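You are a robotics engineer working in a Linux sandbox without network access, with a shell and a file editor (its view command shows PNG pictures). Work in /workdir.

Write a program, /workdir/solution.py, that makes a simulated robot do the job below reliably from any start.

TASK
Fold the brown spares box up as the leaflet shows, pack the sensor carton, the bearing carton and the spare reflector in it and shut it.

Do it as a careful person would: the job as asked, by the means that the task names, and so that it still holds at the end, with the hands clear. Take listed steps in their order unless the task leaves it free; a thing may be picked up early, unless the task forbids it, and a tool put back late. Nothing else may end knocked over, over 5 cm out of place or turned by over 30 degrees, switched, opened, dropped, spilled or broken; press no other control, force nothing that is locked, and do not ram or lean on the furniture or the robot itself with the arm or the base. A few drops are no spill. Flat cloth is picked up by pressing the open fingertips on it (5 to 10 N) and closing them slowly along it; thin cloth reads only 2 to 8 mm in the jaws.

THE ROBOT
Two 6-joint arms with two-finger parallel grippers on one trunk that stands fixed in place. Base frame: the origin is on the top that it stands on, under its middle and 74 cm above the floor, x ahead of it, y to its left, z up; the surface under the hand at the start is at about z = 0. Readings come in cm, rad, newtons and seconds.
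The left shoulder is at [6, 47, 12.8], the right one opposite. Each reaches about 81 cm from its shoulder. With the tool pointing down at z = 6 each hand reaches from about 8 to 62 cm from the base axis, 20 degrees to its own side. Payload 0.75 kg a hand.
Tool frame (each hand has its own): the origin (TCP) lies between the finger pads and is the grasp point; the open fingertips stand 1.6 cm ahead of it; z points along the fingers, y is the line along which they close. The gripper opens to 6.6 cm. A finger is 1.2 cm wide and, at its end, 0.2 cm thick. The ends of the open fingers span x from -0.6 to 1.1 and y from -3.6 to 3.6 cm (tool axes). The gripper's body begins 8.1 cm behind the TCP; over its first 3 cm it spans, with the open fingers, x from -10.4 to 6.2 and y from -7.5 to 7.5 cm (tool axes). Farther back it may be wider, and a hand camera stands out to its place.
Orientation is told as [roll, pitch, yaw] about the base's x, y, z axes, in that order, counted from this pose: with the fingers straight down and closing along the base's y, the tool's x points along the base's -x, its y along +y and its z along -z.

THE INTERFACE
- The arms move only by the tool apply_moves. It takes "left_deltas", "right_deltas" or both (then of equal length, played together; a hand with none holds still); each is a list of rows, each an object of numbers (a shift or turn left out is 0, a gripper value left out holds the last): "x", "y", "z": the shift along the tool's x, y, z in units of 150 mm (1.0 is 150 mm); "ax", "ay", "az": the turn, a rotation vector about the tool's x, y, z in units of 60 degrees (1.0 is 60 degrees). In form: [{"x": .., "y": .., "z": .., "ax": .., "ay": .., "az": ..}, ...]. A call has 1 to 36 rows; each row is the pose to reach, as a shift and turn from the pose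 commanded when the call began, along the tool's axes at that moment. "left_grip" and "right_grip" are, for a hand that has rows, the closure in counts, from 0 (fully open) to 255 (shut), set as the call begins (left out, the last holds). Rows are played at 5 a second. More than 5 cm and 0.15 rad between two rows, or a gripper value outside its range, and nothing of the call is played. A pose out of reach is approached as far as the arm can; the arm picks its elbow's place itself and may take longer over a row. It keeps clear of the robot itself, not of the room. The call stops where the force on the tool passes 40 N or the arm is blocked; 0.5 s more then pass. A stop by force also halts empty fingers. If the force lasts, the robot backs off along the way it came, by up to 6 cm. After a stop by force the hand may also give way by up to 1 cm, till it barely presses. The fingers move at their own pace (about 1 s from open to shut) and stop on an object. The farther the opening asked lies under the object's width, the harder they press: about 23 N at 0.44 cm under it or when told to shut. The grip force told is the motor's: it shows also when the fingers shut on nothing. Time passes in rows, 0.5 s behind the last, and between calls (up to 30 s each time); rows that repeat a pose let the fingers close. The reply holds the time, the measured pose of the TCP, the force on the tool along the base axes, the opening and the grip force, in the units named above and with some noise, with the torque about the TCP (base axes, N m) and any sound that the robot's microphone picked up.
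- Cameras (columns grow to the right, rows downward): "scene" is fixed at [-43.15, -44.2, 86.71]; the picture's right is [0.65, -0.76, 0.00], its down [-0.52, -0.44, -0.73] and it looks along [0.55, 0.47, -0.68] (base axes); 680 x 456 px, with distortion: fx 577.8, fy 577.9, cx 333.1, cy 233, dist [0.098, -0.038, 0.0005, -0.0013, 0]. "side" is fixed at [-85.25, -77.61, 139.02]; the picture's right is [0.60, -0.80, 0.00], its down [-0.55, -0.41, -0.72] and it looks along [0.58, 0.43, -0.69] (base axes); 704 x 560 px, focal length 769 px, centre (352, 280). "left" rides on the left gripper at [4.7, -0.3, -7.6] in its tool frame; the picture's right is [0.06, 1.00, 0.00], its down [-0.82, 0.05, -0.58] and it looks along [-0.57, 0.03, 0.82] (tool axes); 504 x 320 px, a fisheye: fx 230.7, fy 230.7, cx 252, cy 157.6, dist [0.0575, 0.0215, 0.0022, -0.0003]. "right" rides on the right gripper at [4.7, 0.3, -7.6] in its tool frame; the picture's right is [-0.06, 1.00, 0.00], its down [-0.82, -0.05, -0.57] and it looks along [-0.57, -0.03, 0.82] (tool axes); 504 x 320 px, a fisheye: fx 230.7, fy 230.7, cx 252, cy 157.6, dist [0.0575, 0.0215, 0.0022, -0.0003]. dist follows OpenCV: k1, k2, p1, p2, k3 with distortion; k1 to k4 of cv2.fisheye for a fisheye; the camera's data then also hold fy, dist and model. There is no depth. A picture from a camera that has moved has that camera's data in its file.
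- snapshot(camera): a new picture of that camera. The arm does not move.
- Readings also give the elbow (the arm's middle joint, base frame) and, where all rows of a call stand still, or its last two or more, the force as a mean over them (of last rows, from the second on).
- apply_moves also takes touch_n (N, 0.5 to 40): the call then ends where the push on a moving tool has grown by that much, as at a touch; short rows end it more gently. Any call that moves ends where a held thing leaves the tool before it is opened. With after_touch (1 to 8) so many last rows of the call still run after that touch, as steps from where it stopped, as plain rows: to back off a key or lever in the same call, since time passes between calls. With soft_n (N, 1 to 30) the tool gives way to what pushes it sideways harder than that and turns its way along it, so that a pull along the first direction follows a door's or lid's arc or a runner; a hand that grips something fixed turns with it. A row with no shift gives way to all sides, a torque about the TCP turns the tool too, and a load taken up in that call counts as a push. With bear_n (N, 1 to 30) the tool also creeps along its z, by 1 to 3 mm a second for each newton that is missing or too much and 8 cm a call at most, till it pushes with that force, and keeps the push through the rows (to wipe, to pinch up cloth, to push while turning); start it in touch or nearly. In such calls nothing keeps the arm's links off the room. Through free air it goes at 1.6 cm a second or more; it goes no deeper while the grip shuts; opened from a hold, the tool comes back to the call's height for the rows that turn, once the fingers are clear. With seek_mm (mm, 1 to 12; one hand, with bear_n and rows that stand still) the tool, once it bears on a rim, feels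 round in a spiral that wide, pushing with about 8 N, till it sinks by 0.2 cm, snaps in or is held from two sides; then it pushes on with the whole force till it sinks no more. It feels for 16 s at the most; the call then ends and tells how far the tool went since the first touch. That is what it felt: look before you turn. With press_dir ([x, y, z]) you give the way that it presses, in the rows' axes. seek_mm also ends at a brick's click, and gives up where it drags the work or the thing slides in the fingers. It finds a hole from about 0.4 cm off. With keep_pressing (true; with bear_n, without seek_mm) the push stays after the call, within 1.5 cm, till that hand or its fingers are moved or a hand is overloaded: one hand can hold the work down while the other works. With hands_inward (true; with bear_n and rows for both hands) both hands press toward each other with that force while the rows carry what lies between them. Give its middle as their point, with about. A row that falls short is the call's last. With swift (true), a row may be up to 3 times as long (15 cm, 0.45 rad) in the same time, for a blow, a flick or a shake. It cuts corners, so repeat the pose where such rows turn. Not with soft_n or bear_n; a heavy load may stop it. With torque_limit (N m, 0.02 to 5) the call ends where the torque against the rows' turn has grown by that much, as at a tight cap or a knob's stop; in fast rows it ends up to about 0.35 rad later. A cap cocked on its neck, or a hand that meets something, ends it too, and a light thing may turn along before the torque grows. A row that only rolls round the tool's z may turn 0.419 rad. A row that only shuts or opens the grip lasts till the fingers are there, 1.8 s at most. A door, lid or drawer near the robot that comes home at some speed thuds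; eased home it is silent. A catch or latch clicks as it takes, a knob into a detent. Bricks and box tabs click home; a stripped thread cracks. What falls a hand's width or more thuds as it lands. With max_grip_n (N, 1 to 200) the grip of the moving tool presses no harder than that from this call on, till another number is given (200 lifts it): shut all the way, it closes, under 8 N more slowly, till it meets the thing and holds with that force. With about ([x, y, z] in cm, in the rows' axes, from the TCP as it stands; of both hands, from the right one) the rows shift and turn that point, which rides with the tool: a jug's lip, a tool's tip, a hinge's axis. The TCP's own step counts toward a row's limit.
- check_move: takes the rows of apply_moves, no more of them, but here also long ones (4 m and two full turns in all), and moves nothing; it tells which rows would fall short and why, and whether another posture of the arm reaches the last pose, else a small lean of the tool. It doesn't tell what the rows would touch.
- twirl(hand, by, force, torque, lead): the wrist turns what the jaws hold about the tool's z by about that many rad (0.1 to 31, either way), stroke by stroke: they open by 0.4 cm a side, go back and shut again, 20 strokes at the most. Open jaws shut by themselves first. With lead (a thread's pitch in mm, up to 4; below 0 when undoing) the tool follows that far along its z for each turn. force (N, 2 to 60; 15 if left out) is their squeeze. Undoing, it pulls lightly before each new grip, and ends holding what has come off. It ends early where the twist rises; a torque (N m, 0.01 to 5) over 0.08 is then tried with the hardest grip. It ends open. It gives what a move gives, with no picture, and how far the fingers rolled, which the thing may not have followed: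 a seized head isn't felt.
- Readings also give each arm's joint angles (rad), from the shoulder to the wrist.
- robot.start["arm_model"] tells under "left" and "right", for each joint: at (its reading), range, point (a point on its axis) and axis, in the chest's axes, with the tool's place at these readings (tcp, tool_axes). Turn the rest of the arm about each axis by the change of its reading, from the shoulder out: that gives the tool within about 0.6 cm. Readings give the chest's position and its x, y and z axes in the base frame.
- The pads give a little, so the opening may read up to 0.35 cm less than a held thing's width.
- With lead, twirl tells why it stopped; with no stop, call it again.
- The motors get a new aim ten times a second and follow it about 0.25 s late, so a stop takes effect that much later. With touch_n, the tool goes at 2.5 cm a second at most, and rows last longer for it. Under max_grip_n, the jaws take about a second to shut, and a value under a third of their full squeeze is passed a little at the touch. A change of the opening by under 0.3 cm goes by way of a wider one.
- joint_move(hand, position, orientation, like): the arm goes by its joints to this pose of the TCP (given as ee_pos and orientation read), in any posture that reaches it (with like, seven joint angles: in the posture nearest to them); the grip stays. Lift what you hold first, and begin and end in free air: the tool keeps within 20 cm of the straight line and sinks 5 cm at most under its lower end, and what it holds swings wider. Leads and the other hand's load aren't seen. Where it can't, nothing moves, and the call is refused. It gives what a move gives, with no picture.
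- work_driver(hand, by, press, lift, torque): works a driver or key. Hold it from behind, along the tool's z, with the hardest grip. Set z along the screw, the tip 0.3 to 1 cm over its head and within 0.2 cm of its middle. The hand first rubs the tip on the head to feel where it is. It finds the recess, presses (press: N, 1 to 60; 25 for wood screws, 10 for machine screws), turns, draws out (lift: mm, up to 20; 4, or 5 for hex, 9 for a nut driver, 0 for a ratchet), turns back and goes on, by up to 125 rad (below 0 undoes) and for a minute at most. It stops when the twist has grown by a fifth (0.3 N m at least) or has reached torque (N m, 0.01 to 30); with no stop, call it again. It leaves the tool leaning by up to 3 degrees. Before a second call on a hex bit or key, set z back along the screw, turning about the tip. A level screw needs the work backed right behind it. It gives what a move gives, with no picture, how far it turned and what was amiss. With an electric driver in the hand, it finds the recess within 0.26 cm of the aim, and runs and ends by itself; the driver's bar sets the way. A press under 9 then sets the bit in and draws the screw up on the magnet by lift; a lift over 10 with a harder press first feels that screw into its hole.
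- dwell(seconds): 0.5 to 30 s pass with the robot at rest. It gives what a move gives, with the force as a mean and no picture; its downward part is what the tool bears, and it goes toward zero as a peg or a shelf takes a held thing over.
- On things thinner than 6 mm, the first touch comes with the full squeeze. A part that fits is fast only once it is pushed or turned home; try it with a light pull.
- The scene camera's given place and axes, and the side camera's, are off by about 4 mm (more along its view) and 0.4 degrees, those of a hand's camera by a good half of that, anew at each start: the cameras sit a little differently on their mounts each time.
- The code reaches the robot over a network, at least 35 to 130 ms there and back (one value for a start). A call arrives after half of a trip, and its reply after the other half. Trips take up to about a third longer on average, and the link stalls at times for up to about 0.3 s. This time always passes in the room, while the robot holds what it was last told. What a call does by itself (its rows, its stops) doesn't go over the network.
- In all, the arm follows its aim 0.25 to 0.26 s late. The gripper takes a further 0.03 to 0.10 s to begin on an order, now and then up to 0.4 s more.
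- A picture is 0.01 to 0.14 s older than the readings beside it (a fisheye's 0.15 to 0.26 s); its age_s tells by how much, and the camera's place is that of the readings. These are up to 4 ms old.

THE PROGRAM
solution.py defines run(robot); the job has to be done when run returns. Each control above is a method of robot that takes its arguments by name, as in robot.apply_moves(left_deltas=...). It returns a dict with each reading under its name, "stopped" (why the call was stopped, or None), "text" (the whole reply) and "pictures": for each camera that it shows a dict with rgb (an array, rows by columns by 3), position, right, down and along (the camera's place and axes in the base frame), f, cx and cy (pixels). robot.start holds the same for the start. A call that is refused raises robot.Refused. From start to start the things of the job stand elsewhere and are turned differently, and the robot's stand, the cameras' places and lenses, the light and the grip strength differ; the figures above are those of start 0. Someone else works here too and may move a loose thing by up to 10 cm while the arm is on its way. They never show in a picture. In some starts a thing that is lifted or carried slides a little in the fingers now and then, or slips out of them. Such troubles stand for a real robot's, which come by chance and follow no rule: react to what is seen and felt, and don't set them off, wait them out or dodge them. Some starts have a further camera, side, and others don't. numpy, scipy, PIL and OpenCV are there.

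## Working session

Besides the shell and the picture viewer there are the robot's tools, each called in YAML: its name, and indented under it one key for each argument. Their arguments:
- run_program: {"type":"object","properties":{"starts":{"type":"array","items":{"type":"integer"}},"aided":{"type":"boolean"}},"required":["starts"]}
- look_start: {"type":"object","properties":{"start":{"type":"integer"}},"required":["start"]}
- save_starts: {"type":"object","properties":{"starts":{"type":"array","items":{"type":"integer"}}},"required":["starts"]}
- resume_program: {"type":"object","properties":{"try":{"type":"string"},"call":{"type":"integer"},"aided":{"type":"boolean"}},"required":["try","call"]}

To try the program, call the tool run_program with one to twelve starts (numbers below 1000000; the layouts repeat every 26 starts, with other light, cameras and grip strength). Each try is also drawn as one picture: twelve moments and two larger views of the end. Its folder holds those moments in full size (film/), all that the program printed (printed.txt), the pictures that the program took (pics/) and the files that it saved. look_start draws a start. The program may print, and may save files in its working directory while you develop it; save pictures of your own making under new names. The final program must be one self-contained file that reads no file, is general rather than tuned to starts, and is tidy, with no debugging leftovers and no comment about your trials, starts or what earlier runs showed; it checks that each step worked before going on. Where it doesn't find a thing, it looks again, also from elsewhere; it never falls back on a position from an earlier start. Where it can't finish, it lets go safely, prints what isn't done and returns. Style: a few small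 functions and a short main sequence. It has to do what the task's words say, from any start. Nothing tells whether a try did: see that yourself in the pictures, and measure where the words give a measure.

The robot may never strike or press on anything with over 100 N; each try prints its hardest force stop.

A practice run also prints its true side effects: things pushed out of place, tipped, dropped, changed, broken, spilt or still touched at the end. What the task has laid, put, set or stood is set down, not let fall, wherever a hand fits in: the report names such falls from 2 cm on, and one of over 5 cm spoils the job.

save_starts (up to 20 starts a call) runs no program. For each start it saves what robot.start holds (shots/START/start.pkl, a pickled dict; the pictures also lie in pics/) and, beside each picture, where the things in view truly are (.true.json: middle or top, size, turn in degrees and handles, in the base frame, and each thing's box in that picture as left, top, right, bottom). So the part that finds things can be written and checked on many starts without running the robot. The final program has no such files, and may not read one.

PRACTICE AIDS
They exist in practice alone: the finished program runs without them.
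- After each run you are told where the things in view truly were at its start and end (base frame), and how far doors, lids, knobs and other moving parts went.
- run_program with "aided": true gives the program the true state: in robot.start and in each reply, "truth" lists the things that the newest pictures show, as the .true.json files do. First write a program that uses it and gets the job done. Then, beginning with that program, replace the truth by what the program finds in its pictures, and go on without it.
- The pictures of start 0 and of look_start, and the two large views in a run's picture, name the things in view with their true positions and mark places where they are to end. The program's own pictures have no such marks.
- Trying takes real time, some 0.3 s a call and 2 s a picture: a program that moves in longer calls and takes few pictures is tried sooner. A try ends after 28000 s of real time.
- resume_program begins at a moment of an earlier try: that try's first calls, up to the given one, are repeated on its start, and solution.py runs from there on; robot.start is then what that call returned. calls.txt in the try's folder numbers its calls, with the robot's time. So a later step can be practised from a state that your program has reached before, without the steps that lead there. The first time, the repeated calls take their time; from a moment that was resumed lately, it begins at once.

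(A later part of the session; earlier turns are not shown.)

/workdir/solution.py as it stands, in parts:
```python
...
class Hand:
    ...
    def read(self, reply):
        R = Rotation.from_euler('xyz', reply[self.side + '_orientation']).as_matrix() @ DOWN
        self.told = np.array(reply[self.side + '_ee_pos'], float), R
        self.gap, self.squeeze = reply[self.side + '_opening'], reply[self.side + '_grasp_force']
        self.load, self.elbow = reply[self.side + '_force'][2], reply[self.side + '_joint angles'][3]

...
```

```bash
cd /workdir && cat mk && diff -r src dev/src_091 && ./mk final && wc solution.py && python3 -m pyflakes solution.py; python3 -c "import ast;ast.parse(open('/workdir/solution.py').read())"; grep -n "truth\|open(\|imwrite\|\.save(\|pickle" solution.py
```

```text
#!/usr/bin/env python3
"""mk [final] | mk UNTIL [RUNFOLDER STEP] [+exp]"""
import sys,pickle,glob
a=[x for x in sys.argv[1:] if x[0]!='+']; src=''.join(open(f).read() for f in sorted(glob.glob('/workdir/src/[a-y]_*.py')))
if a[:1]!=['final']:
    res=None
    if len(a)>1:
        f=open(glob.glob(f'/workdir/runs/{a[1]}')[0]+'/dat.pkl','rb')
        while True:
            d=pickle.load(f)
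            if d[0]==int(a[2].split(':')[0]): res=pickle.dumps((int(a[2].split(':')[-1]),*d[1:])); print('resume at call',d[1]); break
    src+=open('/workdir/src/z_dev.py').read()+''.join(open(f'/workdir/dev/{x[1:]}.py').read() for x in sys.argv[1:] if x[0]=='+')+f'UNTIL={a[0] if a else 99}\nRESUME={res!r}\n'
open('/workdir/solution.py','w').write(src); compile(src,'s','exec')
 1323  8226 62550 solution.py
python3.13: No module named pyflakes
```

run_program:
  starts: [208,210,212,214,216,218,220,222,224,226,228,230]

```text
start 208: the program ran to its end; ended at 1396 s after 611 calls; force stops 0; side effects: none; picture: runs/092_start208/film.png
truly, at the start (base frame, cm): brown spares box middle [19.5, -9.6, 0.2], turned -175.0 degrees; sensor carton middle [10.7, 32.7, 1.5], turned -14.0 degrees; brown spares box inside top [19.5, -9.7, 0.3], turned -175.0 degrees; bearing carton middle [8.3, 25.0, 1.4], turned -14.0 degrees; spare reflector middle [5.9, 17.4, 1.3], turned -21.0 degrees; orange wiper middle [35.2, 45.7, 1.9], its own corners [[25.3, 43.6, 2.6], [26.5, 51.3, 0.1], [45.1, 55.6, 0.1], [32.3, 41.2, 1.0]], 28% lying open; brown spares box lid flap middle [22.2, -39.7, 0.2], turned to 0.0 degrees (shut 90.0, open 0.0); brown spares box left lid wing middle [31.4, -29.5, 0.2], turned to 0.0 degrees (shut 90.0, open 0.0); blue t-shirt middle [57.2, 47.6, 4.6], its own corners (two of the hem, then the upper outer ends) [[47.3, 51.9, 0.2], [50.5, 50.0, 0.1], [47.5, 43.6, 3.1], [47.5, 45.1, 0.4]], the middle of its top edge [63.0, 45.4, 7.9], 13% lying open; brown spares box lid middle [21.3, -30.1, 0.2], turned to 0.0 degrees (shut 90.0, open 0.0); brown spares box left back ear middle [31.4, -19.0, 0.2], turned to 0.0 degrees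 (shut 90.0, open 0.0); brown spares box right lid wing middle [11.4, -31.3, 0.2], turned to 0.0 degrees (shut 90.0, open 0.0); brown spares box back wall middle [20.4, -20.1, 0.2], turned to -0.0 degrees (shut 90.0, open 0.0); spares tray middle [8.3, 25.0, 0.7], turned -17.0 degrees; brown spares box left side middle [30.5, -8.6, 0.2], turned to 0.0 degrees (shut 90.0, open 0.0); leaflet middle [48.7, -5.2, 13.3], turned -106.0 degrees
truly, at the end (base frame, cm): brown spares box middle [19.0, -6.1, 0.2], turned -179.0 degrees; sensor carton middle [10.7, 32.7, 1.5], turned -14.0 degrees; brown spares box inside top [19.0, -6.3, 0.3], turned -179.0 degrees; bearing carton middle [8.3, 25.0, 1.4], turned -14.0 degrees; spare reflector middle [5.9, 17.4, 1.3], turned -21.0 degrees; brown spares box lid flap middle [19.6, -31.0, 14.6], turned to -3.1 degrees (shut 90.0, open 0.0); orange wiper middle [35.2, 45.7, 1.9], its own corners [[25.3, 43.6, 2.6], [26.5, 51.3, 0.1], [45.1, 55.6, 0.1], [32.3, 41.2, 1.0]], 28% lying open; brown spares box left lid wing middle [27.6, -22.5, 10.0], turned to 89.6 degrees (shut 90.0, open 0.0); brown spares box lid middle [19.4, -23.7, 8.4], turned to -0.2 degrees (shut 90.0, open 0.0); brown spares box right lid wing middle [11.3, -22.9, 10.0], turned to 93.2 degrees (shut 90.0, open 0.0); blue t-shirt middle [57.2, 47.6, 4.6], its own corners (two of the hem, then the upper outer ends) [[47.3, 51.9, 0.2], [50.5, 50.0, 0.1], [47.5, 43.6, 3.1], [47.5, 45.1, 0.4]], the middle of its top edge [63.0, 45.4, 7.9], 13% lying open; brown spares box back wall middle [19.3, -16.1, 1.7], turned to 41.3 degrees (shut 90.0, open 0.0); brown spares box left back ear middle [25.2, -13.9, 2.6], turned to 88.7 degrees (shut 90.0, open 0.0); brown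 spares box right back ear middle [13.2, -14.1, 2.6], turned to 89.2 degrees (shut 90.0, open 0.0); spares tray middle [8.3, 25.0, 0.7], turned -17.0 degrees; brown spares box left side middle [27.7, -5.9, 2.6], turned to 88.7 degrees (shut 90.0, open 0.0)
truly, parts that move: brown spares box lid flap turns from 90 (shut) to 0 (open) degrees: 0 at the start, -17.9 to 0.6 on the way, -3.1 at the end; brown spares box left lid wing turns from 90 (shut) to 0 (open) degrees: 0 at the start, 0 to 153.2 on the way, 89.6 at the end; brown spares box lid turns from 90 (shut) to 0 (open) degrees: 0 at the start, -0.9 to 8.3 on the way, -0.2 at the end; brown spares box left back ear turns from 90 (shut) to 0 (open) degrees: 0 at the start, -0.9 to 149.6 on the way, 88.7 at the end; brown spares box right lid wing turns from 90 (shut) to 0 (open) degrees: 0 at the start, 0 to 158.3 on the way, 93.2 at the end; brown spares box back wall turns from 90 (shut) to 0 (open) degrees: -0 at the start, -1.4 to 90.7 on the way, 41.3 at the end; brown spares box left side turns from 90 (shut) to 0 (open) degrees: 0 at the start, 0 to 130.2 on the way, 88.7 at the end; brown spares box right back ear turns from 90 (shut) to 0 (open) degrees: 0 at the start, 0 to 150.9 on the way, 89.2 at the end
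Not done: the wings, the flap, packing the sensor carton, packing the bearing carton, packing the spare reflector, shutting the lid, clearing the hands

start 210: the program ran to its end; ended at 1359 s after 638 calls; force stops 0; side effects: none; picture: runs/092_start210/film.png
truly, at the start (base frame, cm): brown spares box middle [19.4, -12.6, 0.2], turned -166.0 degrees; sensor carton middle [8.8, 20.6, 1.5], turned 100.0 degrees; brown spares box inside top [19.5, -12.8, 0.3], turned -166.0 degrees; bearing carton middle [16.7, 21.6, 1.4], turned 100.0 degrees; spare reflector middle [24.7, 22.6, 1.3], turned 93.0 degrees; brown spares box left front ear middle [27.5, 0.5, 0.2], turned to -0.0 degrees (shut 90.0, open 0.0); brown spares box left side middle [30.2, -9.9, 0.2], turned to 0.0 degrees (shut 90.0, open 0.0); leaflet middle [47.3, -12.3, 13.3], turned -83.0 degrees; brown spares box front wall middle [16.9, -2.4, 0.2], turned to -0.0 degrees (shut 90.0, open 0.0); brown spares box wall top middle [16.2, 0.3, 0.2], turned to -0.0 degrees (shut 90.0, open 0.0); brown spares box inner wall middle [15.5, 2.9, 0.2], turned to 0.0 degrees (shut 90.0, open 0.0); brown spares box left back ear middle [32.7, -20.2, 0.2], turned to 0.0 degrees (shut 90.0, open 0.0); brown spares box back wall middle [22.0, -22.9, 0.2], turned to -0.0 degrees (shut 90.0, open 0.0); brown spares box right front ear middle [6.1, -4.9, 0.2], turned to -0.0 degrees (shut 90.0, open 0.0); brown spares box right side middle [8.7, -15.3, 0.2], turned to 0.0 degrees (shut 90.0, open 0.0); spares tray middle [16.7, 21.6, 0.7], turned 97.0 degrees
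truly, at the end (base frame, cm): brown spares box middle [19.0, -6.9, 0.2], turned -179.0 degrees; sensor carton middle [16.7, -9.9, 1.4], turned -179.0 degrees; brown spares box inside top [19.0, -7.1, 0.3], turned -179.0 degrees; bearing carton middle [23.7, -7.0, 1.3], turned 91.0 degrees; spare reflector middle [16.0, -4.7, 1.2], turned -179.0 degrees; orange wiper middle [35.2, 45.7, 1.9], its own corners [[25.3, 43.6, 2.6], [26.5, 51.3, 0.1], [45.1, 55.6, 0.1], [32.3, 41.2, 1.0]], 28% lying open; blue t-shirt middle [57.2, 47.6, 4.6], its own corners (two of the hem, then the upper outer ends) [[47.3, 51.9, 0.2], [50.5, 50.0, 0.1], [47.5, 43.6, 3.1], [47.5, 45.1, 0.4]], the middle of its top edge [63.0, 45.4, 7.9], 13% lying open; brown spares box left back ear middle [25.2, -14.6, 2.6], turned to 89.7 degrees (shut 90.0, open 0.0); brown spares box back wall middle [19.2, -15.2, 2.6], turned to 87.5 degrees (shut 90.0, open 0.0); brown spares box right back ear middle [13.2, -14.9, 2.6], turned to 89.8 degrees (shut 90.0, open 0.0); leaflet middle [47.3, -12.3, 13.3], turned -83.0 degrees; spares tray middle [16.8, 19.8, 0.7], turned 100.0 degrees; brown spares box lid middle [19.0, -7.6, 4.7], turned to 94.4 degrees (shut 90.0, open 0.0); brown spares box left lid wing middle [27.3, -7.2, 2.8], turned to 87.8 degrees (shut 90.0, open 0.0); brown spares box left side middle [27.7, -6.7, 2.6], turned to 89.5 degrees (shut 90.0, open 0.0); brown spares box right lid wing middle [10.8, -7.6, 2.8], turned to 88.4 degrees (shut 90.0, open 0.0)
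truly, parts that move: brown spares box left front ear turns from 90 (shut) to 0 (open) degrees: -0 at the start, -0.9 to 148.5 on the way, 89.6 at the end; brown spares box left side turns from 90 (shut) to 0 (open) degrees: 0 at the start, 0 to 131.4 on the way, 89.5 at the end; brown spares box front wall turns from 90 (shut) to 0 (open) degrees: -0 at the start, -3.7 to 90.5 on the way, 89.5 at the end; brown spares box wall top turns from 90 (shut) to 0 (open) degrees: -0 at the start, -0.3 to 98.3 on the way, 80.1 at the end; brown spares box inner wall turns from 90 (shut) to 0 (open) degrees: 0 at the start, 0 to 108.8 on the way, 98.9 at the end; brown spares box left back ear turns from 90 (shut) to 0 (open) degrees: 0 at the start, -0.1 to 149.4 on the way, 89.7 at the end; brown spares box back wall turns from 90 (shut) to 0 (open) degrees: -0 at the start, -1.6 to 90.8 on the way, 87.5 at the end; brown spares box right front ear turns from 90 (shut) to 0 (open) degrees: -0 at the start, -1.2 to 146.7 on the way, 89.6 at the end

start 212: the program ran to its end; ended at 1169 s after 573 calls; force stops 0; side effects: none; picture: runs/092_start212/film.png
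truly, at the start (base frame, cm): brown spares box middle [13.9, -18.1, 0.2], turned -169.0 degrees; sensor carton middle [26.3, 10.7, 1.5], turned 110.0 degrees; brown spares box inside top [13.9, -18.2, 0.3], turned -169.0 degrees; bearing carton middle [34.0, 13.0, 1.4], turned 110.0 degrees; spare reflector middle [41.6, 15.4, 1.3], turned 103.0 degrees; spares tray middle [34.0, 13.0, 0.7], turned 107.0 degrees; leaflet middle [49.0, -21.3, 13.3], turned -89.0 degrees; brown spares box left side middle [24.8, -15.9, 0.2], turned to 0.0 degrees (shut 90.0, open 0.0); brown spares box left front ear middle [22.6, -5.3, 0.2], turned to -0.0 degrees (shut 90.0, open 0.0); brown spares box left back ear middle [26.8, -26.2, 0.2], turned to 0.0 degrees (shut 90.0, open 0.0); orange wiper middle [35.2, 35.7, 1.9], its own corners [[25.3, 33.6, 2.6], [26.5, 41.3, 0.1], [45.1, 45.6, 0.1], [32.3, 31.2, 1.0]], 28% lying open; brown spares box front wall middle [11.8, -7.7, 0.2], turned to -0.0 degrees (shut 90.0, open 0.0); brown spares box wall top middle [11.3, -5.0, 0.2], turned to -0.0 degrees (shut 90.0, open 0.0); brown spares box inner wall middle [10.7, -2.4, 0.2], turned to 0.0 degrees (shut 90.0, open 0.0); brown spares box back wall middle [16.0, -28.4, 0.2], turned to -0.0 degrees (shut 90.0, open 0.0); blue t-shirt middle [57.2, 37.6, 4.6], its own corners (two of the hem, then the upper outer ends) [[47.3, 41.9, 0.2], [50.5, 40.0, 0.1], [47.5, 33.6, 3.1], [47.5, 35.1, 0.4]], the middle of its top edge [63.0, 35.4, 7.9], 13% lying open
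truly, at the end (base frame, cm): brown spares box middle [19.0, -6.4, 0.2], turned 180.0 degrees; sensor carton middle [16.2, -9.7, 1.4], turned 180.0 degrees; brown spares box inside top [19.0, -6.5, 0.3], turned 180.0 degrees; bearing carton middle [23.1, -6.9, 1.3], turned -1.0 degrees; spare reflector middle [15.6, -4.1, 1.2], turned 0.0 degrees; orange wiper middle [35.2, 35.7, 1.9], its own corners [[25.3, 33.6, 2.6], [26.5, 41.3, 0.1], [45.1, 45.6, 0.1], [32.3, 31.2, 1.0]], 28% lying open; blue t-shirt middle [57.2, 37.6, 4.6], its own corners (two of the hem, then the upper outer ends) [[47.3, 41.9, 0.2], [50.5, 40.0, 0.1], [47.5, 33.6, 3.1], [47.5, 35.1, 0.4]], the middle of its top edge [63.0, 35.4, 7.9], 13% lying open; leaflet middle [49.0, -21.3, 13.3], turned -89.0 degrees; brown spares box left back ear middle [24.9, -14.2, 2.6], turned to 89.4 degrees (shut 90.0, open 0.0); brown spares box back wall middle [19.0, -14.6, 2.6], turned to 87.5 degrees (shut 90.0, open 0.0); brown spares box right back ear middle [13.0, -14.2, 2.6], turned to 89.4 degrees (shut 90.0, open 0.0); brown spares box lid middle [19.0, -7.1, 4.7], turned to 94.5 degrees (shut 90.0, open 0.0); spares tray middle [34.0, 13.0, 0.7], turned 107.0 degrees; brown spares box left lid wing middle [27.2, -6.8, 2.8], turned to 89.1 degrees (shut 90.0, open 0.0); brown spares box left side middle [27.6, -6.4, 2.6], turned to 89.6 degrees (shut 90.0, open 0.0); brown spares box right lid wing middle [10.8, -6.8, 2.8], turned to 89.8 degrees (shut 90.0, open 0.0)
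truly, parts that move: brown spares box left side turns from 90 (shut) to 0 (open) degrees: 0 at the start, 0 to 133.6 on the way, 89.6 at the end; brown spares box left front ear turns from 90 (shut) to 0 (open) degrees: -0 at the start, -1.8 to 147.4 on the way, 89.6 at the end; brown spares box left back ear turns from 90 (shut) to 0 (open) degrees: 0 at the start, -0.1 to 147.9 on the way, 89.4 at the end; brown spares box front wall turns from 90 (shut) to 0 (open) degrees: -0 at the start, -1.6 to 90.6 on the way, 89.5 at the end; brown spares box wall top turns from 90 (shut) to 0 (open) degrees: -0 at the start, -0.4 to 97.7 on the way, 80.4 at the end; brown spares box inner wall turns from 90 (shut) to 0 (open) degrees: 0 at the start, 0 to 106.3 on the way, 98.7 at the end; brown spares box back wall turns from 90 (shut) to 0 (open) degrees: -0 at the start, -1.6 to 90.5 on the way, 87.5 at the end; brown spares box left lid wing turns from 90 (shut) to 0 (open) degrees: 0 at the start, 0 to 151.1 on the way, 89.1 at the end

start 214: the program ran to its end; ended at 1482 s after 679 calls; force stops 0; side effects: none; picture: runs/092_start214/film.png
truly, at the start (base frame, cm): brown spares box middle [11.3, -23.0, 0.2], turned -144.0 degrees; sensor carton middle [18.3, 10.1, 1.5], turned 109.0 degrees; brown spares box inside top [11.4, -23.2, 0.3], turned -144.0 degrees; bearing carton middle [26.0, 12.3, 1.4], turned 109.0 degrees; spare reflector middle [33.7, 14.5, 1.3], turned 102.0 degrees; spares tray middle [26.0, 12.3, 0.7], turned 106.0 degrees; leaflet middle [50.0, -22.8, 13.3], turned -80.0 degrees; brown spares box left lid wing middle [31.8, -33.9, 0.2], turned to 0.0 degrees (shut 90.0, open 0.0); brown spares box left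 back ear middle [26.4, -24.9, 0.2], turned to 0.0 degrees (shut 90.0, open 0.0); brown spares box lid middle [23.5, -39.6, 0.2], turned to 0.0 degrees (shut 90.0, open 0.0); brown spares box lid flap middle [29.2, -47.4, 0.2], turned to 0.0 degrees (shut 90.0, open 0.0); brown spares box back wall middle [17.5, -31.6, 0.2], turned to -0.0 degrees (shut 90.0, open 0.0); brown spares box left front ear middle [13.8, -7.8, 0.2], turned to -0.0 degrees (shut 90.0, open 0.0); brown spares box left side middle [20.2, -16.5, 0.2], turned to 0.0 degrees (shut 90.0, open 0.0); brown spares box right lid wing middle [15.6, -45.9, 0.2], turned to 0.0 degrees (shut 90.0, open 0.0); orange wiper middle [35.2, 35.7, 1.9], its own corners [[25.3, 33.6, 2.6], [26.5, 41.3, 0.1], [45.1, 45.6, 0.1], [32.3, 31.2, 1.0]], 28% lying open
truly, at the end (base frame, cm): brown spares box middle [19.6, -5.8, 0.2], turned -176.0 degrees; sensor carton middle [17.4, -9.4, 1.4], turned -175.0 degrees; brown spares box inside top [19.7, -6.0, 0.3], turned -176.0 degrees; bearing carton middle [24.0, -6.0, 1.3], turned 93.0 degrees; spare reflector middle [16.5, -3.9, 1.2], turned -176.0 degrees; orange wiper middle [35.2, 35.7, 1.9], its own corners [[25.3, 33.6, 2.6], [26.5, 41.3, 0.1], [45.1, 45.6, 0.1], [32.3, 31.2, 1.0]], 28% lying open; leaflet middle [50.0, -22.8, 13.3], turned -80.0 degrees; blue t-shirt middle [57.2, 37.6, 4.6], its own corners (two of the hem, then the upper outer ends) [[47.3, 41.9, 0.2], [50.5, 40.0, 0.1], [47.5, 33.6, 3.1], [47.5, 35.1, 0.4]], the middle of its top edge [63.0, 35.4, 7.9], 13% lying open; brown spares box left back ear middle [26.2, -13.2, 2.6], turned to 89.9 degrees (shut 90.0, open 0.0); brown spares box back wall middle [20.3, -14.0, 2.6], turned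 to 87.7 degrees (shut 90.0, open 0.0); brown spares box lid middle [19.7, -6.5, 4.6], turned to 94.5 degrees (shut 90.0, open 0.0); spares tray middle [26.0, 12.6, 0.7], turned 105.0 degrees; brown spares box left lid wing middle [27.9, -5.6, 2.8], turned to 87.8 degrees (shut 90.0, open 0.0); brown spares box left side middle [28.3, -5.2, 2.6], turned to 89.6 degrees (shut 90.0, open 0.0); brown spares box right lid wing middle [11.4, -6.9, 2.8], turned to 87.8 degrees (shut 90.0, open 0.0); brown spares box right side middle [11.0, -6.5, 2.6], turned to 89.6 degrees (shut 90.0, open 0.0)
truly, parts that move: brown spares box left lid wing turns from 90 (shut) to 0 (open) degrees: 0 at the start, -0.1 to 148 on the way, 87.8 at the end; brown spares box left back ear turns from 90 (shut) to 0 (open) degrees: 0 at the start, -0.3 to 150.2 on the way, 89.9 at the end; brown spares box lid turns from 90 (shut) to 0 (open) degrees: 0 at the start, -0.9 to 94.5 on the way, 94.5 at the end; brown spares box lid flap turns from 90 (shut) to 0 (open) degrees: 0 at the start, -15.9 to 134.1 on the way, 85.2 at the end; brown spares box back wall turns from 90 (shut) to 0 (open) degrees: -0 at the start, -1.5 to 90.5 on the way, 87.7 at the end; brown spares box left front ear turns from 90 (shut) to 0 (open) degrees: -0 at the start, -1.8 to 147.7 on the way, 89.6 at the end; brown spares box left side turns from 90 (shut) to 0 (open) degrees: 0 at the start, -0.1 to 131 on the way, 89.6 at the end; brown spares box right lid wing turns from 90 (shut) to 0 (open) degrees: 0 at the start, 0 to 151.6 on the way, 87.8 at the end

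start 216: the program ran to its end; ended at 1312 s after 595 calls; force stops 0; side effects: none; picture: runs/092_start216/film.png
truly, at the start (base frame, cm): brown spares box middle [11.2, -17.6, 0.2], turned 148.0 degrees; sensor carton middle [27.6, 16.2, 1.5], turned -84.0 degrees; brown spares box inside top [11.2, -17.7, 0.3], turned 148.0 degrees; bearing carton middle [19.6, 15.7, 1.4], turned -84.0 degrees; spare reflector middle [11.6, 15.2, 1.3], turned -91.0 degrees; leaflet middle [46.9, -22.8, 13.3], turned -96.0 degrees; brown spares box left front ear middle [26.3, -14.3, 0.2], turned to -0.0 degrees (shut 90.0, open 0.0); orange wiper middle [35.2, 35.7, 1.9], its own corners [[25.3, 33.6, 2.6], [26.5, 41.3, 0.1], [45.1, 45.6, 0.1], [32.3, 31.2, 1.0]], 28% lying open; brown spares box inner wall middle [19.7, -4.0, 0.2], turned to 0.0 degrees (shut 90.0, open 0.0); brown spares box wall top middle [18.3, -6.3, 0.2], turned to -0.0 degrees (shut 90.0, open 0.0); brown spares box front wall middle [16.8, -8.6, 0.2], turned to -0.0 degrees (shut 90.0, open 0.0); brown spares box left side middle [20.6, -23.4, 0.2], turned to -0.0 degrees (shut 90.0, open 0.0); spares tray middle [19.6, 15.7, 0.7], turned -87.0 degrees; blue t-shirt middle [57.2, 37.6, 4.6], its own corners (two of the hem, then the upper outer ends) [[47.3, 41.9, 0.2], [50.5, 40.0, 0.1], [47.5, 33.6, 3.1], [47.5, 35.1, 0.4]], the middle of its top edge [63.0, 35.4, 7.9], 13% lying open; brown spares box right front ear middle [7.5, -2.6, 0.2], turned to -0.0 degrees (shut 90.0, open 0.0); brown spares box left back ear middle [15.1, -32.4, 0.2], turned to 0.0 degrees (shut 90.0, open 0.0)
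truly, at the end (base frame, cm): brown spares box middle [19.1, -6.5, 0.2], turned -180.0 degrees; sensor carton middle [16.2, -9.4, 1.4], turned 0.0 degrees; brown spares box inside top [19.1, -6.6, 0.3], turned -180.0 degrees; bearing carton middle [23.4, -6.9, 1.3], turned -90.0 degrees; spare reflector middle [16.7, -4.0, 1.2], turned 0.0 degrees; orange wiper middle [35.2, 35.7, 1.9], its own corners [[25.3, 33.6, 2.6], [26.5, 41.3, 0.1], [45.1, 45.6, 0.1], [32.3, 31.2, 1.0]], 28% lying open; leaflet middle [46.9, -22.8, 13.3], turned -96.0 degrees; blue t-shirt middle [57.2, 37.6, 4.6], its own corners (two of the hem, then the upper outer ends) [[47.3, 41.9, 0.2], [50.5, 40.0, 0.1], [47.5, 33.6, 3.1], [47.5, 35.1, 0.4]], the middle of its top edge [63.0, 35.4, 7.9], 13% lying open; brown spares box left back ear middle [25.1, -14.3, 2.6], turned to 89.6 degrees (shut 90.0, open 0.0); brown spares box back wall middle [19.2, -14.7, 2.6], turned to 87.5 degrees (shut 90.0, open 0.0); brown spares box right back ear middle [13.2, -14.3, 2.6], turned to 89.6 degrees (shut 90.0, open 0.0); brown spares box lid middle [19.1, -7.2, 4.6], turned to 94.8 degrees (shut 90.0, open 0.0); spares tray middle [19.6, 15.7, 0.7], turned -87.0 degrees; brown spares box left lid wing middle [27.4, -6.9, 2.8], turned to 87.8 degrees (shut 90.0, open 0.0); brown spares box left side middle [27.8, -6.4, 2.6], turned to 89.6 degrees (shut 90.0, open 0.0); brown spares box right lid wing middle [10.9, -7.0, 2.8], turned to 88.9 degrees (shut 90.0, open 0.0)
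truly, parts that move: brown spares box left front ear turns from 90 (shut) to 0 (open) degrees: -0 at the start, -1.1 to 145.3 on the way, 89.6 at the end; brown spares box inner wall turns from 90 (shut) to 0 (open) degrees: 0 at the start, 0 to 108.2 on the way, 98.1 at the end; brown spares box wall top turns from 90 (shut) to 0 (open) degrees: -0 at the start, -0.4 to 97.4 on the way, 80.9 at the end; brown spares box front wall turns from 90 (shut) to 0 (open) degrees: -0 at the start, -2.1 to 90.5 on the way, 89.5 at the end; brown spares box left side turns from 90 (shut) to 0 (open) degrees: -0 at the start, -0 to 133.2 on the way, 89.6 at the end; brown spares box right front ear turns from 90 (shut) to 0 (open) degrees: -0 at the start, -0.6 to 148.7 on the way, 89.6 at the end; brown spares box left back ear turns from 90 (shut) to 0 (open) degrees: 0 at the start, -0.1 to 147.9 on the way, 89.6 at the end; brown spares box left lid wing turns from 90 (shut) to 0 (open) degrees: 0 at the start, 0 to 145.7 on the way, 87.8 at the end

start 218: the program ran to its end; ended at 1576 s after 657 calls; force stops 0; side effects: none; picture: runs/092_start218/film.png
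truly, at the start (base frame, cm): brown spares box middle [13.4, -18.6, 0.2], turned -155.0 degrees; sensor carton middle [20.3, 13.1, 1.5], turned 179.0 degrees; brown spares box inside top [13.4, -18.8, 0.3], turned -155.0 degrees; bearing carton middle [20.9, 21.1, 1.4], turned 179.0 degrees; spare reflector middle [21.5, 29.0, 1.3], turned 172.0 degrees; leaflet middle [48.2, -16.0, 13.3], turned -74.0 degrees; brown spares box left side middle [23.4, -14.0, 0.2], turned to 0.0 degrees (shut 90.0, open 0.0); brown spares box left back ear middle [27.8, -23.6, 0.2], turned to 0.0 degrees (shut 90.0, open 0.0); spares tray middle [20.9, 21.1, 0.7], turned 176.0 degrees; brown spares box left front ear middle [18.9, -4.2, 0.2], turned to -0.0 degrees (shut 90.0, open 0.0); brown spares box left lid wing middle [31.2, -33.4, 0.2], turned to 0.0 degrees (shut 90.0, open 0.0); brown spares box back wall middle [17.8, -28.2, 0.2], turned to -0.0 degrees (shut 90.0, open 0.0); orange wiper middle [35.2, 40.7, 1.9], its own corners [[25.3, 38.6, 2.6], [26.5, 46.3, 0.1], [45.1, 50.6, 0.1], [32.3, 36.3, 1.0]], 28% lying open; brown spares box front wall middle [8.9, -9.0, 0.2], turned to -0.0 degrees (shut 90.0, open 0.0); brown spares box lid middle [22.0, -37.4, 0.2], turned to 0.0 degrees (shut 90.0, open 0.0); brown spares box wall top middle [7.8, -6.5, 0.2], turned to -0.0 degrees (shut 90.0, open 0.0)
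truly, at the end (base frame, cm): brown spares box middle [19.7, -5.4, 0.2], turned 180.0 degrees; sensor carton middle [20.3, 13.1, 1.5], turned 179.0 degrees; brown spares box inside top [19.7, -5.5, 0.3], turned 180.0 degrees; bearing carton middle [20.9, 21.1, 1.4], turned 179.0 degrees; spare reflector middle [21.5, 29.0, 1.3], turned 172.0 degrees; brown spares box lid flap middle [19.7, -32.8, 7.4], turned to 79.5 degrees (shut 90.0, open 0.0); orange wiper middle [35.2, 40.7, 1.9], its own corners [[25.3, 38.6, 2.6], [26.5, 46.3, 0.1], [45.1, 50.6, 0.1], [32.3, 36.3, 1.0]], 28% lying open; brown spares box left lid wing middle [28.0, -25.4, 5.3], turned to 88.9 degrees (shut 90.0, open 0.0); brown spares box lid middle [19.7, -25.6, 3.5], turned to -0.8 degrees (shut 90.0, open 0.0); brown spares box right lid wing middle [11.6, -25.4, 5.3], turned to 91.3 degrees (shut 90.0, open 0.0); blue t-shirt middle [57.1, 42.6, 4.6], its own corners (two of the hem, then the upper outer ends) [[47.3, 46.9, 0.2], [50.5, 45.1, 0.1], [47.4, 38.6, 3.1], [47.5, 40.1, 0.4]], the middle of its top edge [63.0, 40.5, 7.9], 13% lying open; leaflet middle [48.3, -16.1, 13.3], turned -74.0 degrees; brown spares box left back ear middle [25.7, -13.2, 2.6], turned to 89.3 degrees (shut 90.0, open 0.0); brown spares box back wall middle [19.7, -15.9, 0.8], turned to 15.8 degrees (shut 90.0, open 0.0); spares tray middle [20.9, 21.1, 0.7], turned 176.0 degrees; brown spares box right back ear middle [13.7, -13.2, 2.6], turned to 89.2 degrees (shut 90.0, open 0.0)
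truly, parts that move: brown spares box left side turns from 90 (shut) to 0 (open) degrees: 0 at the start, 0 to 132.7 on the way, 88.8 at the end; brown spares box left back ear turns from 90 (shut) to 0 (open) degrees: 0 at the start, -0.3 to 150.9 on the way, 89.3 at the end; brown spares box left front ear turns from 90 (shut) to 0 (open) degrees: -0 at the start, -0.3 to 147.4 on the way, 89.6 at the end; brown spares box left lid wing turns from 90 (shut) to 0 (open) degrees: 0 at the start, 0 to 145.7 on the way, 88.9 at the end; brown spares box back wall turns from 90 (shut) to 0 (open) degrees: -0 at the start, -1.6 to 90.2 on the way, 15.8 at the end; brown spares box front wall turns from 90 (shut) to 0 (open) degrees: -0 at the start, -1.6 to 90.6 on the way, 89.5 at the end; brown spares box lid turns from 90 (shut) to 0 (open) degrees: 0 at the start, -2 to 8.3 on the way, -0.8 at the end; brown spares box wall top turns from 90 (shut) to 0 (open) degrees: -0 at the start, -0.4 to 98.2 on the way, 79.9 at the end
Not done: the flap, packing the sensor carton, packing the bearing carton, packing the spare reflector, shutting the lid, clearing the hands

start 220: the program ran to its end; ended at 1388 s after 627 calls; force stops 0; side effects: none; picture: runs/092_start220/film.png
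truly, at the start (base frame, cm): brown spares box middle [12.9, -14.2, 0.2], turned -179.0 degrees; sensor carton middle [21.7, 22.4, 1.5], turned -78.0 degrees; brown spares box inside top [12.9, -14.3, 0.3], turned -179.0 degrees; bearing carton middle [13.8, 21.1, 1.4], turned -78.0 degrees; spare reflector middle [5.9, 19.8, 1.3], turned -85.0 degrees; orange wiper middle [30.2, 40.7, 1.9], its own corners [[20.3, 38.6, 2.6], [21.5, 46.3, 0.1], [40.1, 50.6, 0.1], [27.3, 36.2, 1.0]], 28% lying open; blue t-shirt middle [52.2, 42.6, 4.6], its own corners (two of the hem, then the upper outer ends) [[42.3, 46.9, 0.2], [45.5, 45.0, 0.1], [42.5, 38.6, 3.1], [42.5, 40.1, 0.4]], the middle of its top edge [58.0, 40.4, 7.9], 13% lying open; brown spares box left lid wing middle [23.2, -35.0, 0.2], turned to 0.0 degrees (shut 90.0, open 0.0); brown spares box lid flap middle [13.2, -44.4, 0.2], turned to 0.0 degrees (shut 90.0, open 0.0); brown spares box left back ear middle [24.1, -24.6, 0.2], turned to 0.0 degrees (shut 90.0, open 0.0); brown spares box lid middle [13.1, -34.8, 0.2], turned to 0.0 degrees (shut 90.0, open 0.0); leaflet middle [44.0, -13.6, 13.3], turned -81.0 degrees; spares tray middle [13.8, 21.1, 0.7], turned -81.0 degrees; brown spares box back wall middle [13.0, -24.8, 0.2], turned to -0.0 degrees (shut 90.0, open 0.0); brown spares box left side middle [24.0, -14.1, 0.2], turned to 0.0 degrees (shut 90.0, open 0.0); brown spares box right lid wing middle [3.1, -35.2, 0.2], turned to 0.0 degrees (shut 90.0, open 0.0)
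truly, at the end (base frame, cm): brown spares box middle [20.0, -4.9, 0.2], turned -178.0 degrees; sensor carton middle [17.1, -8.1, 1.4], turned 2.0 degrees; brown spares box inside top [20.0, -5.1, 0.3], turned -178.0 degrees; bearing carton middle [24.4, -5.2, 1.3], turned -88.0 degrees; spare reflector middle [17.3, -2.6, 1.2], turned 2.0 degrees; orange wiper middle [30.2, 40.7, 1.9], its own corners [[20.3, 38.6, 2.6], [21.5, 46.3, 0.1], [40.1, 50.6, 0.1], [27.3, 36.2, 1.0]], 28% lying open; blue t-shirt middle [52.2, 42.6, 4.6], its own corners (two of the hem, then the upper outer ends) [[42.3, 46.9, 0.2], [45.5, 45.0, 0.1], [42.5, 38.6, 3.1], [42.5, 40.1, 0.4]], the middle of its top edge [58.0, 40.4, 7.9], 13% lying open; brown spares box left back ear middle [26.2, -12.6, 2.6], turned to 89.8 degrees (shut 90.0, open 0.0); brown spares box back wall middle [20.3, -13.2, 2.6], turned to 87.5 degrees (shut 90.0, open 0.0); leaflet middle [45.4, -13.6, 13.3], turned -85.0 degrees; brown spares box right back ear middle [14.3, -12.9, 2.6], turned to 89.7 degrees (shut 90.0, open 0.0); spares tray middle [13.8, 21.1, 0.7], turned -81.0 degrees; brown spares box lid middle [20.0, -5.6, 4.6], turned to 94.8 degrees (shut 90.0, open 0.0); brown spares box left lid wing middle [28.2, -5.2, 2.8], turned to 90.9 degrees (shut 90.0, open 0.0); brown spares box left side middle [28.7, -4.7, 2.6], turned to 89.6 degrees (shut 90.0, open 0.0); brown spares box right lid wing middle [11.8, -5.6, 2.8], turned to 87.8 degrees (shut 90.0, open 0.0)
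truly, parts that move: brown spares box left lid wing turns from 90 (shut) to 0 (open) degrees: 0 at the start, -0.1 to 152.6 on the way, 90.9 at the end; brown spares box lid flap turns from 90 (shut) to 0 (open) degrees: 0 at the start, -18.8 to 135.3 on the way, 85 at the end; brown spares box left back ear turns from 90 (shut) to 0 (open) degrees: 0 at the start, -0.5 to 149.8 on the way, 89.8 at the end; brown spares box lid turns from 90 (shut) to 0 (open) degrees: 0 at the start, -1.2 to 94.8 on the way, 94.8 at the end; brown spares box back wall turns from 90 (shut) to 0 (open) degrees: -0 at the start, -1.6 to 90.7 on the way, 87.5 at the end; brown spares box left side turns from 90 (shut) to 0 (open) degrees: 0 at the start, 0 to 133.3 on the way, 89.6 at the end; brown spares box right lid wing turns from 90 (shut) to 0 (open) degrees: 0 at the start, 0 to 146.8 on the way, 87.8 at the end; brown spares box right back ear turns from 90 (shut) to 0 (open) degrees: 0 at the start, -0.2 to 148 on the way, 89.7 at the end

start 222: the program ran to its end; ended at 1476 s after 612 calls; force stops 0; side effects: none; picture: runs/092_start222/film.png
truly, at the start (base frame, cm): brown spares box middle [12.0, -19.4, 0.2], turned 166.0 degrees; sensor carton middle [33.7, 13.6, 1.5], turned -87.0 degrees; brown spares box inside top [11.9, -19.6, 0.3], turned 166.0 degrees; bearing carton middle [25.7, 13.6, 1.4], turned -87.0 degrees; spare reflector middle [17.7, 13.6, 1.3], turned -94.0 degrees; leaflet middle [49.9, -19.0, 13.3], turned -93.0 degrees; spares tray middle [25.7, 13.6, 0.7], turned -90.0 degrees; brown spares box left side middle [22.7, -22.0, 0.2], turned to 0.0 degrees (shut 90.0, open 0.0); brown spares box left front ear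 middle [25.2, -11.6, 0.2], turned to -0.0 degrees (shut 90.0, open 0.0); brown spares box left back ear middle [20.2, -32.2, 0.2], turned to 0.0 degrees (shut 90.0, open 0.0); orange wiper middle [35.2, 35.7, 1.9], its own corners [[25.3, 33.6, 2.6], [26.5, 41.3, 0.1], [45.1, 45.6, 0.1], [32.3, 31.3, 1.0]], 28% lying open; brown spares box inner wall middle [15.8, -3.8, 0.2], turned to 0.0 degrees (shut 90.0, open 0.0); brown spares box front wall middle [14.5, -9.1, 0.2], turned to -0.0 degrees (shut 90.0, open 0.0); brown spares box left lid wing middle [16.8, -42.1, 0.2], turned to 0.0 degrees (shut 90.0, open 0.0); brown spares box wall top middle [15.1, -6.5, 0.2], turned to -0.0 degrees (shut 90.0, open 0.0); brown spares box back wall middle [9.5, -29.7, 0.2], turned to -0.0 degrees (shut 90.0, open 0.0)
truly, at the end (base frame, cm): brown spares box middle [19.1, -6.3, 0.2], turned -179.0 degrees; sensor carton middle [16.6, -9.4, 1.4], turned 0.0 degrees; brown spares box inside top [19.1, -6.4, 0.3], turned -179.0 degrees; bearing carton middle [23.5, -6.8, 1.3], turned -89.0 degrees; spare reflector middle [16.0, -4.0, 1.2], turned -180.0 degrees; orange wiper middle [35.2, 35.7, 1.9], its own corners [[25.3, 33.6, 2.6], [26.5, 41.3, 0.1], [45.1, 45.6, 0.1], [32.3, 31.3, 1.0]], 28% lying open; blue t-shirt middle [57.1, 37.6, 4.6], its own corners (two of the hem, then the upper outer ends) [[47.3, 41.9, 0.2], [50.5, 40.1, 0.1], [47.4, 33.6, 3.1], [47.5, 35.1, 0.4]], the middle of its top edge [63.0, 35.5, 7.9], 13% lying open; leaflet middle [49.9, -19.0, 13.3], turned -93.0 degrees; brown spares box left back ear middle [25.2, -14.0, 2.6], turned to 89.7 degrees (shut 90.0, open 0.0); brown spares box back wall middle [19.2, -14.5, 2.6], turned to 87.5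 degrees (shut 90.0, open 0.0); brown spares box right back ear middle [13.3, -14.2, 2.6], turned to 89.8 degrees (shut 90.0, open 0.0); spares tray middle [25.7, 13.6, 0.7], turned -90.0 degrees; brown spares box lid middle [19.1, -7.0, 4.7], turned to 94.5 degrees (shut 90.0, open 0.0); brown spares box left lid wing middle [27.4, -6.6, 2.8], turned to 87.8 degrees (shut 90.0, open 0.0); brown spares box left side middle [27.8, -6.1, 2.6], turned to 89.6 degrees (shut 90.0, open 0.0); brown spares box right lid wing middle [10.9, -6.9, 2.8], turned to 89.4 degrees (shut 90.0, open 0.0)
truly, parts that move: brown spares box left side turns from 90 (shut) to 0 (open) degrees: 0 at the start, 0 to 131 on the way, 89.6 at the end; brown spares box left front ear turns from 90 (shut) to 0 (open) degrees: -0 at the start, -0.7 to 146.7 on the way, 89.6 at the end; brown spares box left back ear turns from 90 (shut) to 0 (open) degrees: 0 at the start, -1.8 to 151.5 on the way, 89.7 at the end; brown spares box inner wall turns from 90 (shut) to 0 (open) degrees: 0 at the start, 0 to 108.8 on the way, 98.1 at the end; brown spares box front wall turns from 90 (shut) to 0 (open) degrees: -0 at the start, -1.2 to 90.6 on the way, 89.5 at the end; brown spares box left lid wing turns from 90 (shut) to 0 (open) degrees: 0 at the start, 0 to 146.4 on the way, 87.8 at the end; brown spares box wall top turns from 90 (shut) to 0 (open) degrees: -0 at the start, -0.3 to 98.3 on the way, 81 at the end; brown spares box back wall turns from 90 (shut) to 0 (open) degrees: -0 at the start, -1.6 to 90.5 on the way, 87.5 at the end

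start 224: the program ran to its end; ended at 1354 s after 617 calls; force stops 0; side effects: none; picture: runs/092_start224/film.png
truly, at the start (base frame, cm): brown spares box middle [15.7, 1.9, 0.2], turned 179.0 degrees; sensor carton middle [25.9, 30.8, 1.5], turned 78.0 degrees; brown spares box inside top [15.7, 1.7, 0.3], turned 179.0 degrees; bearing carton middle [33.6, 28.8, 1.4], turned 78.0 degrees; spare reflector middle [41.4, 26.8, 1.3], turned 71.0 degrees; orange wiper middle [35.2, 50.7, 1.9], its own corners [[25.3, 48.6, 2.6], [26.5, 56.3, 0.1], [45.1, 60.6, 0.1], [32.3, 46.2, 1.0]], 28% lying open; blue t-shirt middle [57.2, 52.6, 4.6], its own corners (two of the hem, then the upper outer ends) [[47.3, 56.9, 0.2], [50.5, 55.0, 0.1], [47.5, 48.6, 3.1], [47.5, 50.1, 0.4]], the middle of its top edge [63.0, 50.4, 7.9], 13% lying open; spares tray middle [33.6, 28.8, 0.7], turned 75.0 degrees; brown spares box lid flap middle [15.1, -28.3, 0.2], turned to 0.0 degrees (shut 90.0, open 0.0); brown spares box left lid wing middle [25.3, -19.2, 0.2], turned to 0.0 degrees (shut 90.0, open 0.0); leaflet middle [48.7, -7.1, 13.3], turned -79.0 degrees; brown spares box lid middle [15.3, -18.7, 0.2], turned to 0.0 degrees (shut 90.0, open 0.0); brown spares box left back ear middle [26.5, -8.8, 0.2], turned to 0.0 degrees (shut 90.0, open 0.0)
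truly, at the end (base frame, cm): brown spares box middle [19.2, -5.4, 0.2], turned 180.0 degrees; sensor carton middle [16.1, -8.5, 1.4], turned -1.0 degrees; brown spares box inside top [19.2, -5.6, 0.3], turned 180.0 degrees; bearing carton middle [23.6, -5.8, 1.3], turned 89.0 degrees; spare reflector middle [16.2, -3.0, 1.2], turned 0.0 degrees; orange wiper middle [35.2, 50.7, 1.9], its own corners [[25.3, 48.6, 2.6], [26.5, 56.3, 0.1], [45.1, 60.6, 0.1], [32.3, 46.2, 1.0]], 28% lying open; spares tray middle [33.6, 28.8, 0.7], turned 75.0 degrees; blue t-shirt middle [57.2, 52.6, 4.6], its own corners (two of the hem, then the upper outer ends) [[47.3, 56.9, 0.2], [50.5, 55.0, 0.1], [47.5, 48.6, 3.1], [47.5, 50.1, 0.4]], the middle of its top edge [63.0, 50.4, 7.9], 13% lying open; brown spares box left back ear middle [25.1, -13.3, 2.6], turned to 89.4 degrees (shut 90.0, open 0.0); brown spares box back wall middle [19.1, -13.7, 2.6], turned to 87.5 degrees (shut 90.0, open 0.0); brown spares box right back ear middle [13.1, -13.2, 2.6], turned to 89.4 degrees (shut 90.0, open 0.0); brown spares box lid middle [19.2, -6.1, 4.7], turned to 94.3 degrees (shut 90.0, open 0.0); brown spares box left lid wing middle [27.4, -5.9, 2.9], turned to 88.7 degrees (shut 90.0, open 0.0); brown spares box left side middle [27.8, -5.5, 2.6], turned to 89.6 degrees (shut 90.0, open 0.0); leaflet middle [48.7, -7.1, 13.3], turned -79.0 degrees; brown spares box right lid wing middle [11.0, -5.8, 2.9], turned to 90.0 degrees (shut 90.0, open 0.0)
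truly, parts that move: brown spares box lid flap turns from 90 (shut) to 0 (open) degrees: 0 at the start, -16.7 to 134.6 on the way, 85.4 at the end; brown spares box left lid wing turns from 90 (shut) to 0 (open) degrees: 0 at the start, -0.1 to 152 on the way, 88.7 at the end; brown spares box lid turns from 90 (shut) to 0 (open) degrees: 0 at the start, -0.9 to 94.3 on the way, 94.3 at the end; brown spares box left back ear turns from 90 (shut) to 0 (open) degrees: 0 at the start, -0.6 to 149.7 on the way, 89.4 at the end; brown spares box inner wall turns from 90 (shut) to 0 (open) degrees: 0 at the start, 0 to 108.7 on the way, 99.2 at the end; brown spares box left front ear turns from 90 (shut) to 0 (open) degrees: -0 at the start, -0.6 to 147.6 on the way, 89.6 at the end; brown spares box wall top turns from 90 (shut) to 0 (open) degrees: -0 at the start, -0.4 to 98.1 on the way, 79.8 at the end; brown spares box front wall turns from 90 (shut) to 0 (open) degrees: -0 at the start, -1.9 to 90.5 on the way, 89.5 at the end

start 226: the program ran to its end; ended at 1326 s after 609 calls; force stops 1, the hardest at 40 N; side effects: none; picture: runs/092_start226/film.png
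truly, at the start (base frame, cm): brown spares box middle [17.6, -16.5, 0.2], turned 154.0 degrees; sensor carton middle [35.4, 17.4, 1.5], turned -81.0 degrees; brown spares box inside top [17.5, -16.7, 0.3], turned 154.0 degrees; bearing carton middle [27.5, 16.5, 1.4], turned -81.0 degrees; spare reflector middle [19.5, 15.7, 1.3], turned -88.0 degrees; brown spares box left front ear middle [32.2, -11.7, 0.2], turned to -0.0 degrees (shut 90.0, open 0.0); brown spares box left side middle [27.5, -21.4, 0.2], turned to 0.0 degrees (shut 90.0, open 0.0); spares tray middle [27.5, 16.5, 0.7], turned -84.0 degrees; brown spares box front wall middle [22.2, -7.0, 0.2], turned to -0.0 degrees (shut 90.0, open 0.0); brown spares box wall top middle [23.4, -4.6, 0.2], turned to -0.0 degrees (shut 90.0, open 0.0); leaflet middle [47.0, -27.9, 13.3], turned -92.0 degrees; brown spares box inner wall middle [24.6, -2.1, 0.2], turned to 0.0 degrees (shut 90.0, open 0.0); orange wiper middle [35.2, 35.7, 1.9], its own corners [[25.3, 33.6, 2.6], [26.5, 41.3, 0.1], [45.1, 45.6, 0.1], [32.3, 31.2, 1.0]], 28% lying open; brown spares box left back ear middle [22.8, -30.8, 0.2], turned to 0.0 degrees (shut 90.0, open 0.0); brown spares box right front ear middle [12.4, -2.0, 0.2], turned to -0.0 degrees (shut 90.0, open 0.0); brown spares box back wall middle [12.9, -26.0, 0.2], turned to -0.0 degrees (shut 90.0, open 0.0)
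truly, at the end (base frame, cm): brown spares box middle [18.7, -6.5, 0.2], turned -179.0 degrees; sensor carton middle [15.7, -9.5, 1.4], turned 1.0 degrees; brown spares box inside top [18.7, -6.7, 0.3], turned -179.0 degrees; bearing carton middle [22.9, -6.7, 1.3], turned -89.0 degrees; spare reflector middle [15.5, -4.2, 1.2], turned 1.0 degrees; orange wiper middle [35.2, 35.7, 1.9], its own corners [[25.3, 33.6, 2.6], [26.5, 41.3, 0.1], [45.1, 45.6, 0.1], [32.3, 31.2, 1.0]], 28% lying open; leaflet middle [47.0, -27.9, 13.3], turned -92.0 degrees; blue t-shirt middle [57.2, 37.6, 4.6], its own corners (two of the hem, then the upper outer ends) [[47.3, 41.9, 0.2], [50.5, 40.0, 0.1], [47.5, 33.6, 3.1], [47.5, 35.1, 0.4]], the middle of its top edge [63.0, 35.4, 7.9], 13% lying open; brown spares box left back ear middle [24.8, -14.2, 2.6], turned to 89.7 degrees (shut 90.0, open 0.0); brown spares box back wall middle [18.9, -14.8, 2.6], turned to 87.5 degrees (shut 90.0, open 0.0); spares tray middle [27.5, 16.5, 0.7], turned -84.0 degrees; brown spares box right back ear middle [12.9, -14.5, 2.6], turned to 89.7 degrees (shut 90.0, open 0.0); brown spares box lid middle [18.7, -7.2, 4.6], turned to 94.7 degrees (shut 90.0, open 0.0); brown spares box left lid wing middle [26.9, -6.8, 2.8], turned to 88.2 degrees (shut 90.0, open 0.0); brown spares box left side middle [27.3, -6.3, 2.6], turned to 89.6 degrees (shut 90.0, open 0.0); brown spares box right lid wing middle [10.4, -7.2, 2.8], turned to 88.4 degrees (shut 90.0, open 0.0)
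truly, parts that move: brown spares box left front ear turns from 90 (shut) to 0 (open) degrees: -0 at the start, -1.2 to 146.4 on the way, 89.6 at the end; brown spares box left side turns from 90 (shut) to 0 (open) degrees: 0 at the start, 0 to 131 on the way, 89.6 at the end; brown spares box front wall turns from 90 (shut) to 0 (open) degrees: -0 at the start, -2.1 to 90.6 on the way, 89.5 at the end; brown spares box wall top turns from 90 (shut) to 0 (open) degrees: -0 at the start, -0.4 to 98.1 on the way, 80.8 at the end; brown spares box inner wall turns from 90 (shut) to 0 (open) degrees: 0 at the start, 0 to 106.9 on the way, 98.3 at the end; brown spares box left back ear turns from 90 (shut) to 0 (open) degrees: 0 at the start, -0.6 to 149.1 on the way, 89.7 at the end; brown spares box right front ear turns from 90 (shut) to 0 (open) degrees: -0 at the start, -1 to 145.1 on the way, 89.6 at the end; brown spares box back wall turns from 90 (shut) to 0 (open) degrees: -0 at the start, -1.9 to 90.6 on the way, 87.5 at the end

start 228: the program ran to its end; ended at 1332 s after 613 calls; force stops 0; side effects: none; picture: runs/092_start228/film.png
truly, at the start (base frame, cm): brown spares box middle [15.2, -18.1, 0.2], turned -174.0 degrees; sensor carton middle [22.6, 13.5, 1.5], turned -96.0 degrees; brown spares box inside top [15.2, -18.2, 0.3], turned -174.0 degrees; bearing carton middle [14.7, 14.7, 1.4], turned -96.0 degrees; spare reflector middle [6.8, 16.0, 1.3], turned -103.0 degrees; leaflet middle [49.0, -14.8, 13.3], turned -94.0 degrees; brown spares box left side middle [26.2, -16.8, 0.2], turned to 0.0 degrees (shut 90.0, open 0.0); brown spares box left front ear middle [25.0, -6.1, 0.2], turned to -0.0 degrees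 (shut 90.0, open 0.0); orange wiper middle [35.2, 35.7, 1.9], its own corners [[25.3, 33.6, 2.6], [26.5, 41.3, 0.1], [45.1, 45.6, 0.1], [32.3, 31.2, 1.0]], 28% lying open; brown spares box left back ear middle [27.4, -27.3, 0.2], turned to 0.0 degrees (shut 90.0, open 0.0); brown spares box front wall middle [14.0, -7.5, 0.2], turned to -0.0 degrees (shut 90.0, open 0.0); spares tray middle [14.7, 14.7, 0.7], turned -99.0 degrees; brown spares box wall top middle [13.7, -4.8, 0.2], turned to -0.0 degrees (shut 90.0, open 0.0); brown spares box inner wall middle [13.4, -2.2, 0.2], turned to 0.0 degrees (shut 90.0, open 0.0); blue t-shirt middle [57.2, 37.6, 4.6], its own corners (two of the hem, then the upper outer ends) [[47.3, 41.9, 0.2], [50.5, 40.0, 0.1], [47.5, 33.6, 3.1], [47.5, 35.1, 0.4]], the middle of its top edge [63.0, 35.4, 7.9], 13% lying open; brown spares box back wall middle [16.4, -28.6, 0.2], turned to -0.0 degrees (shut 90.0, open 0.0)
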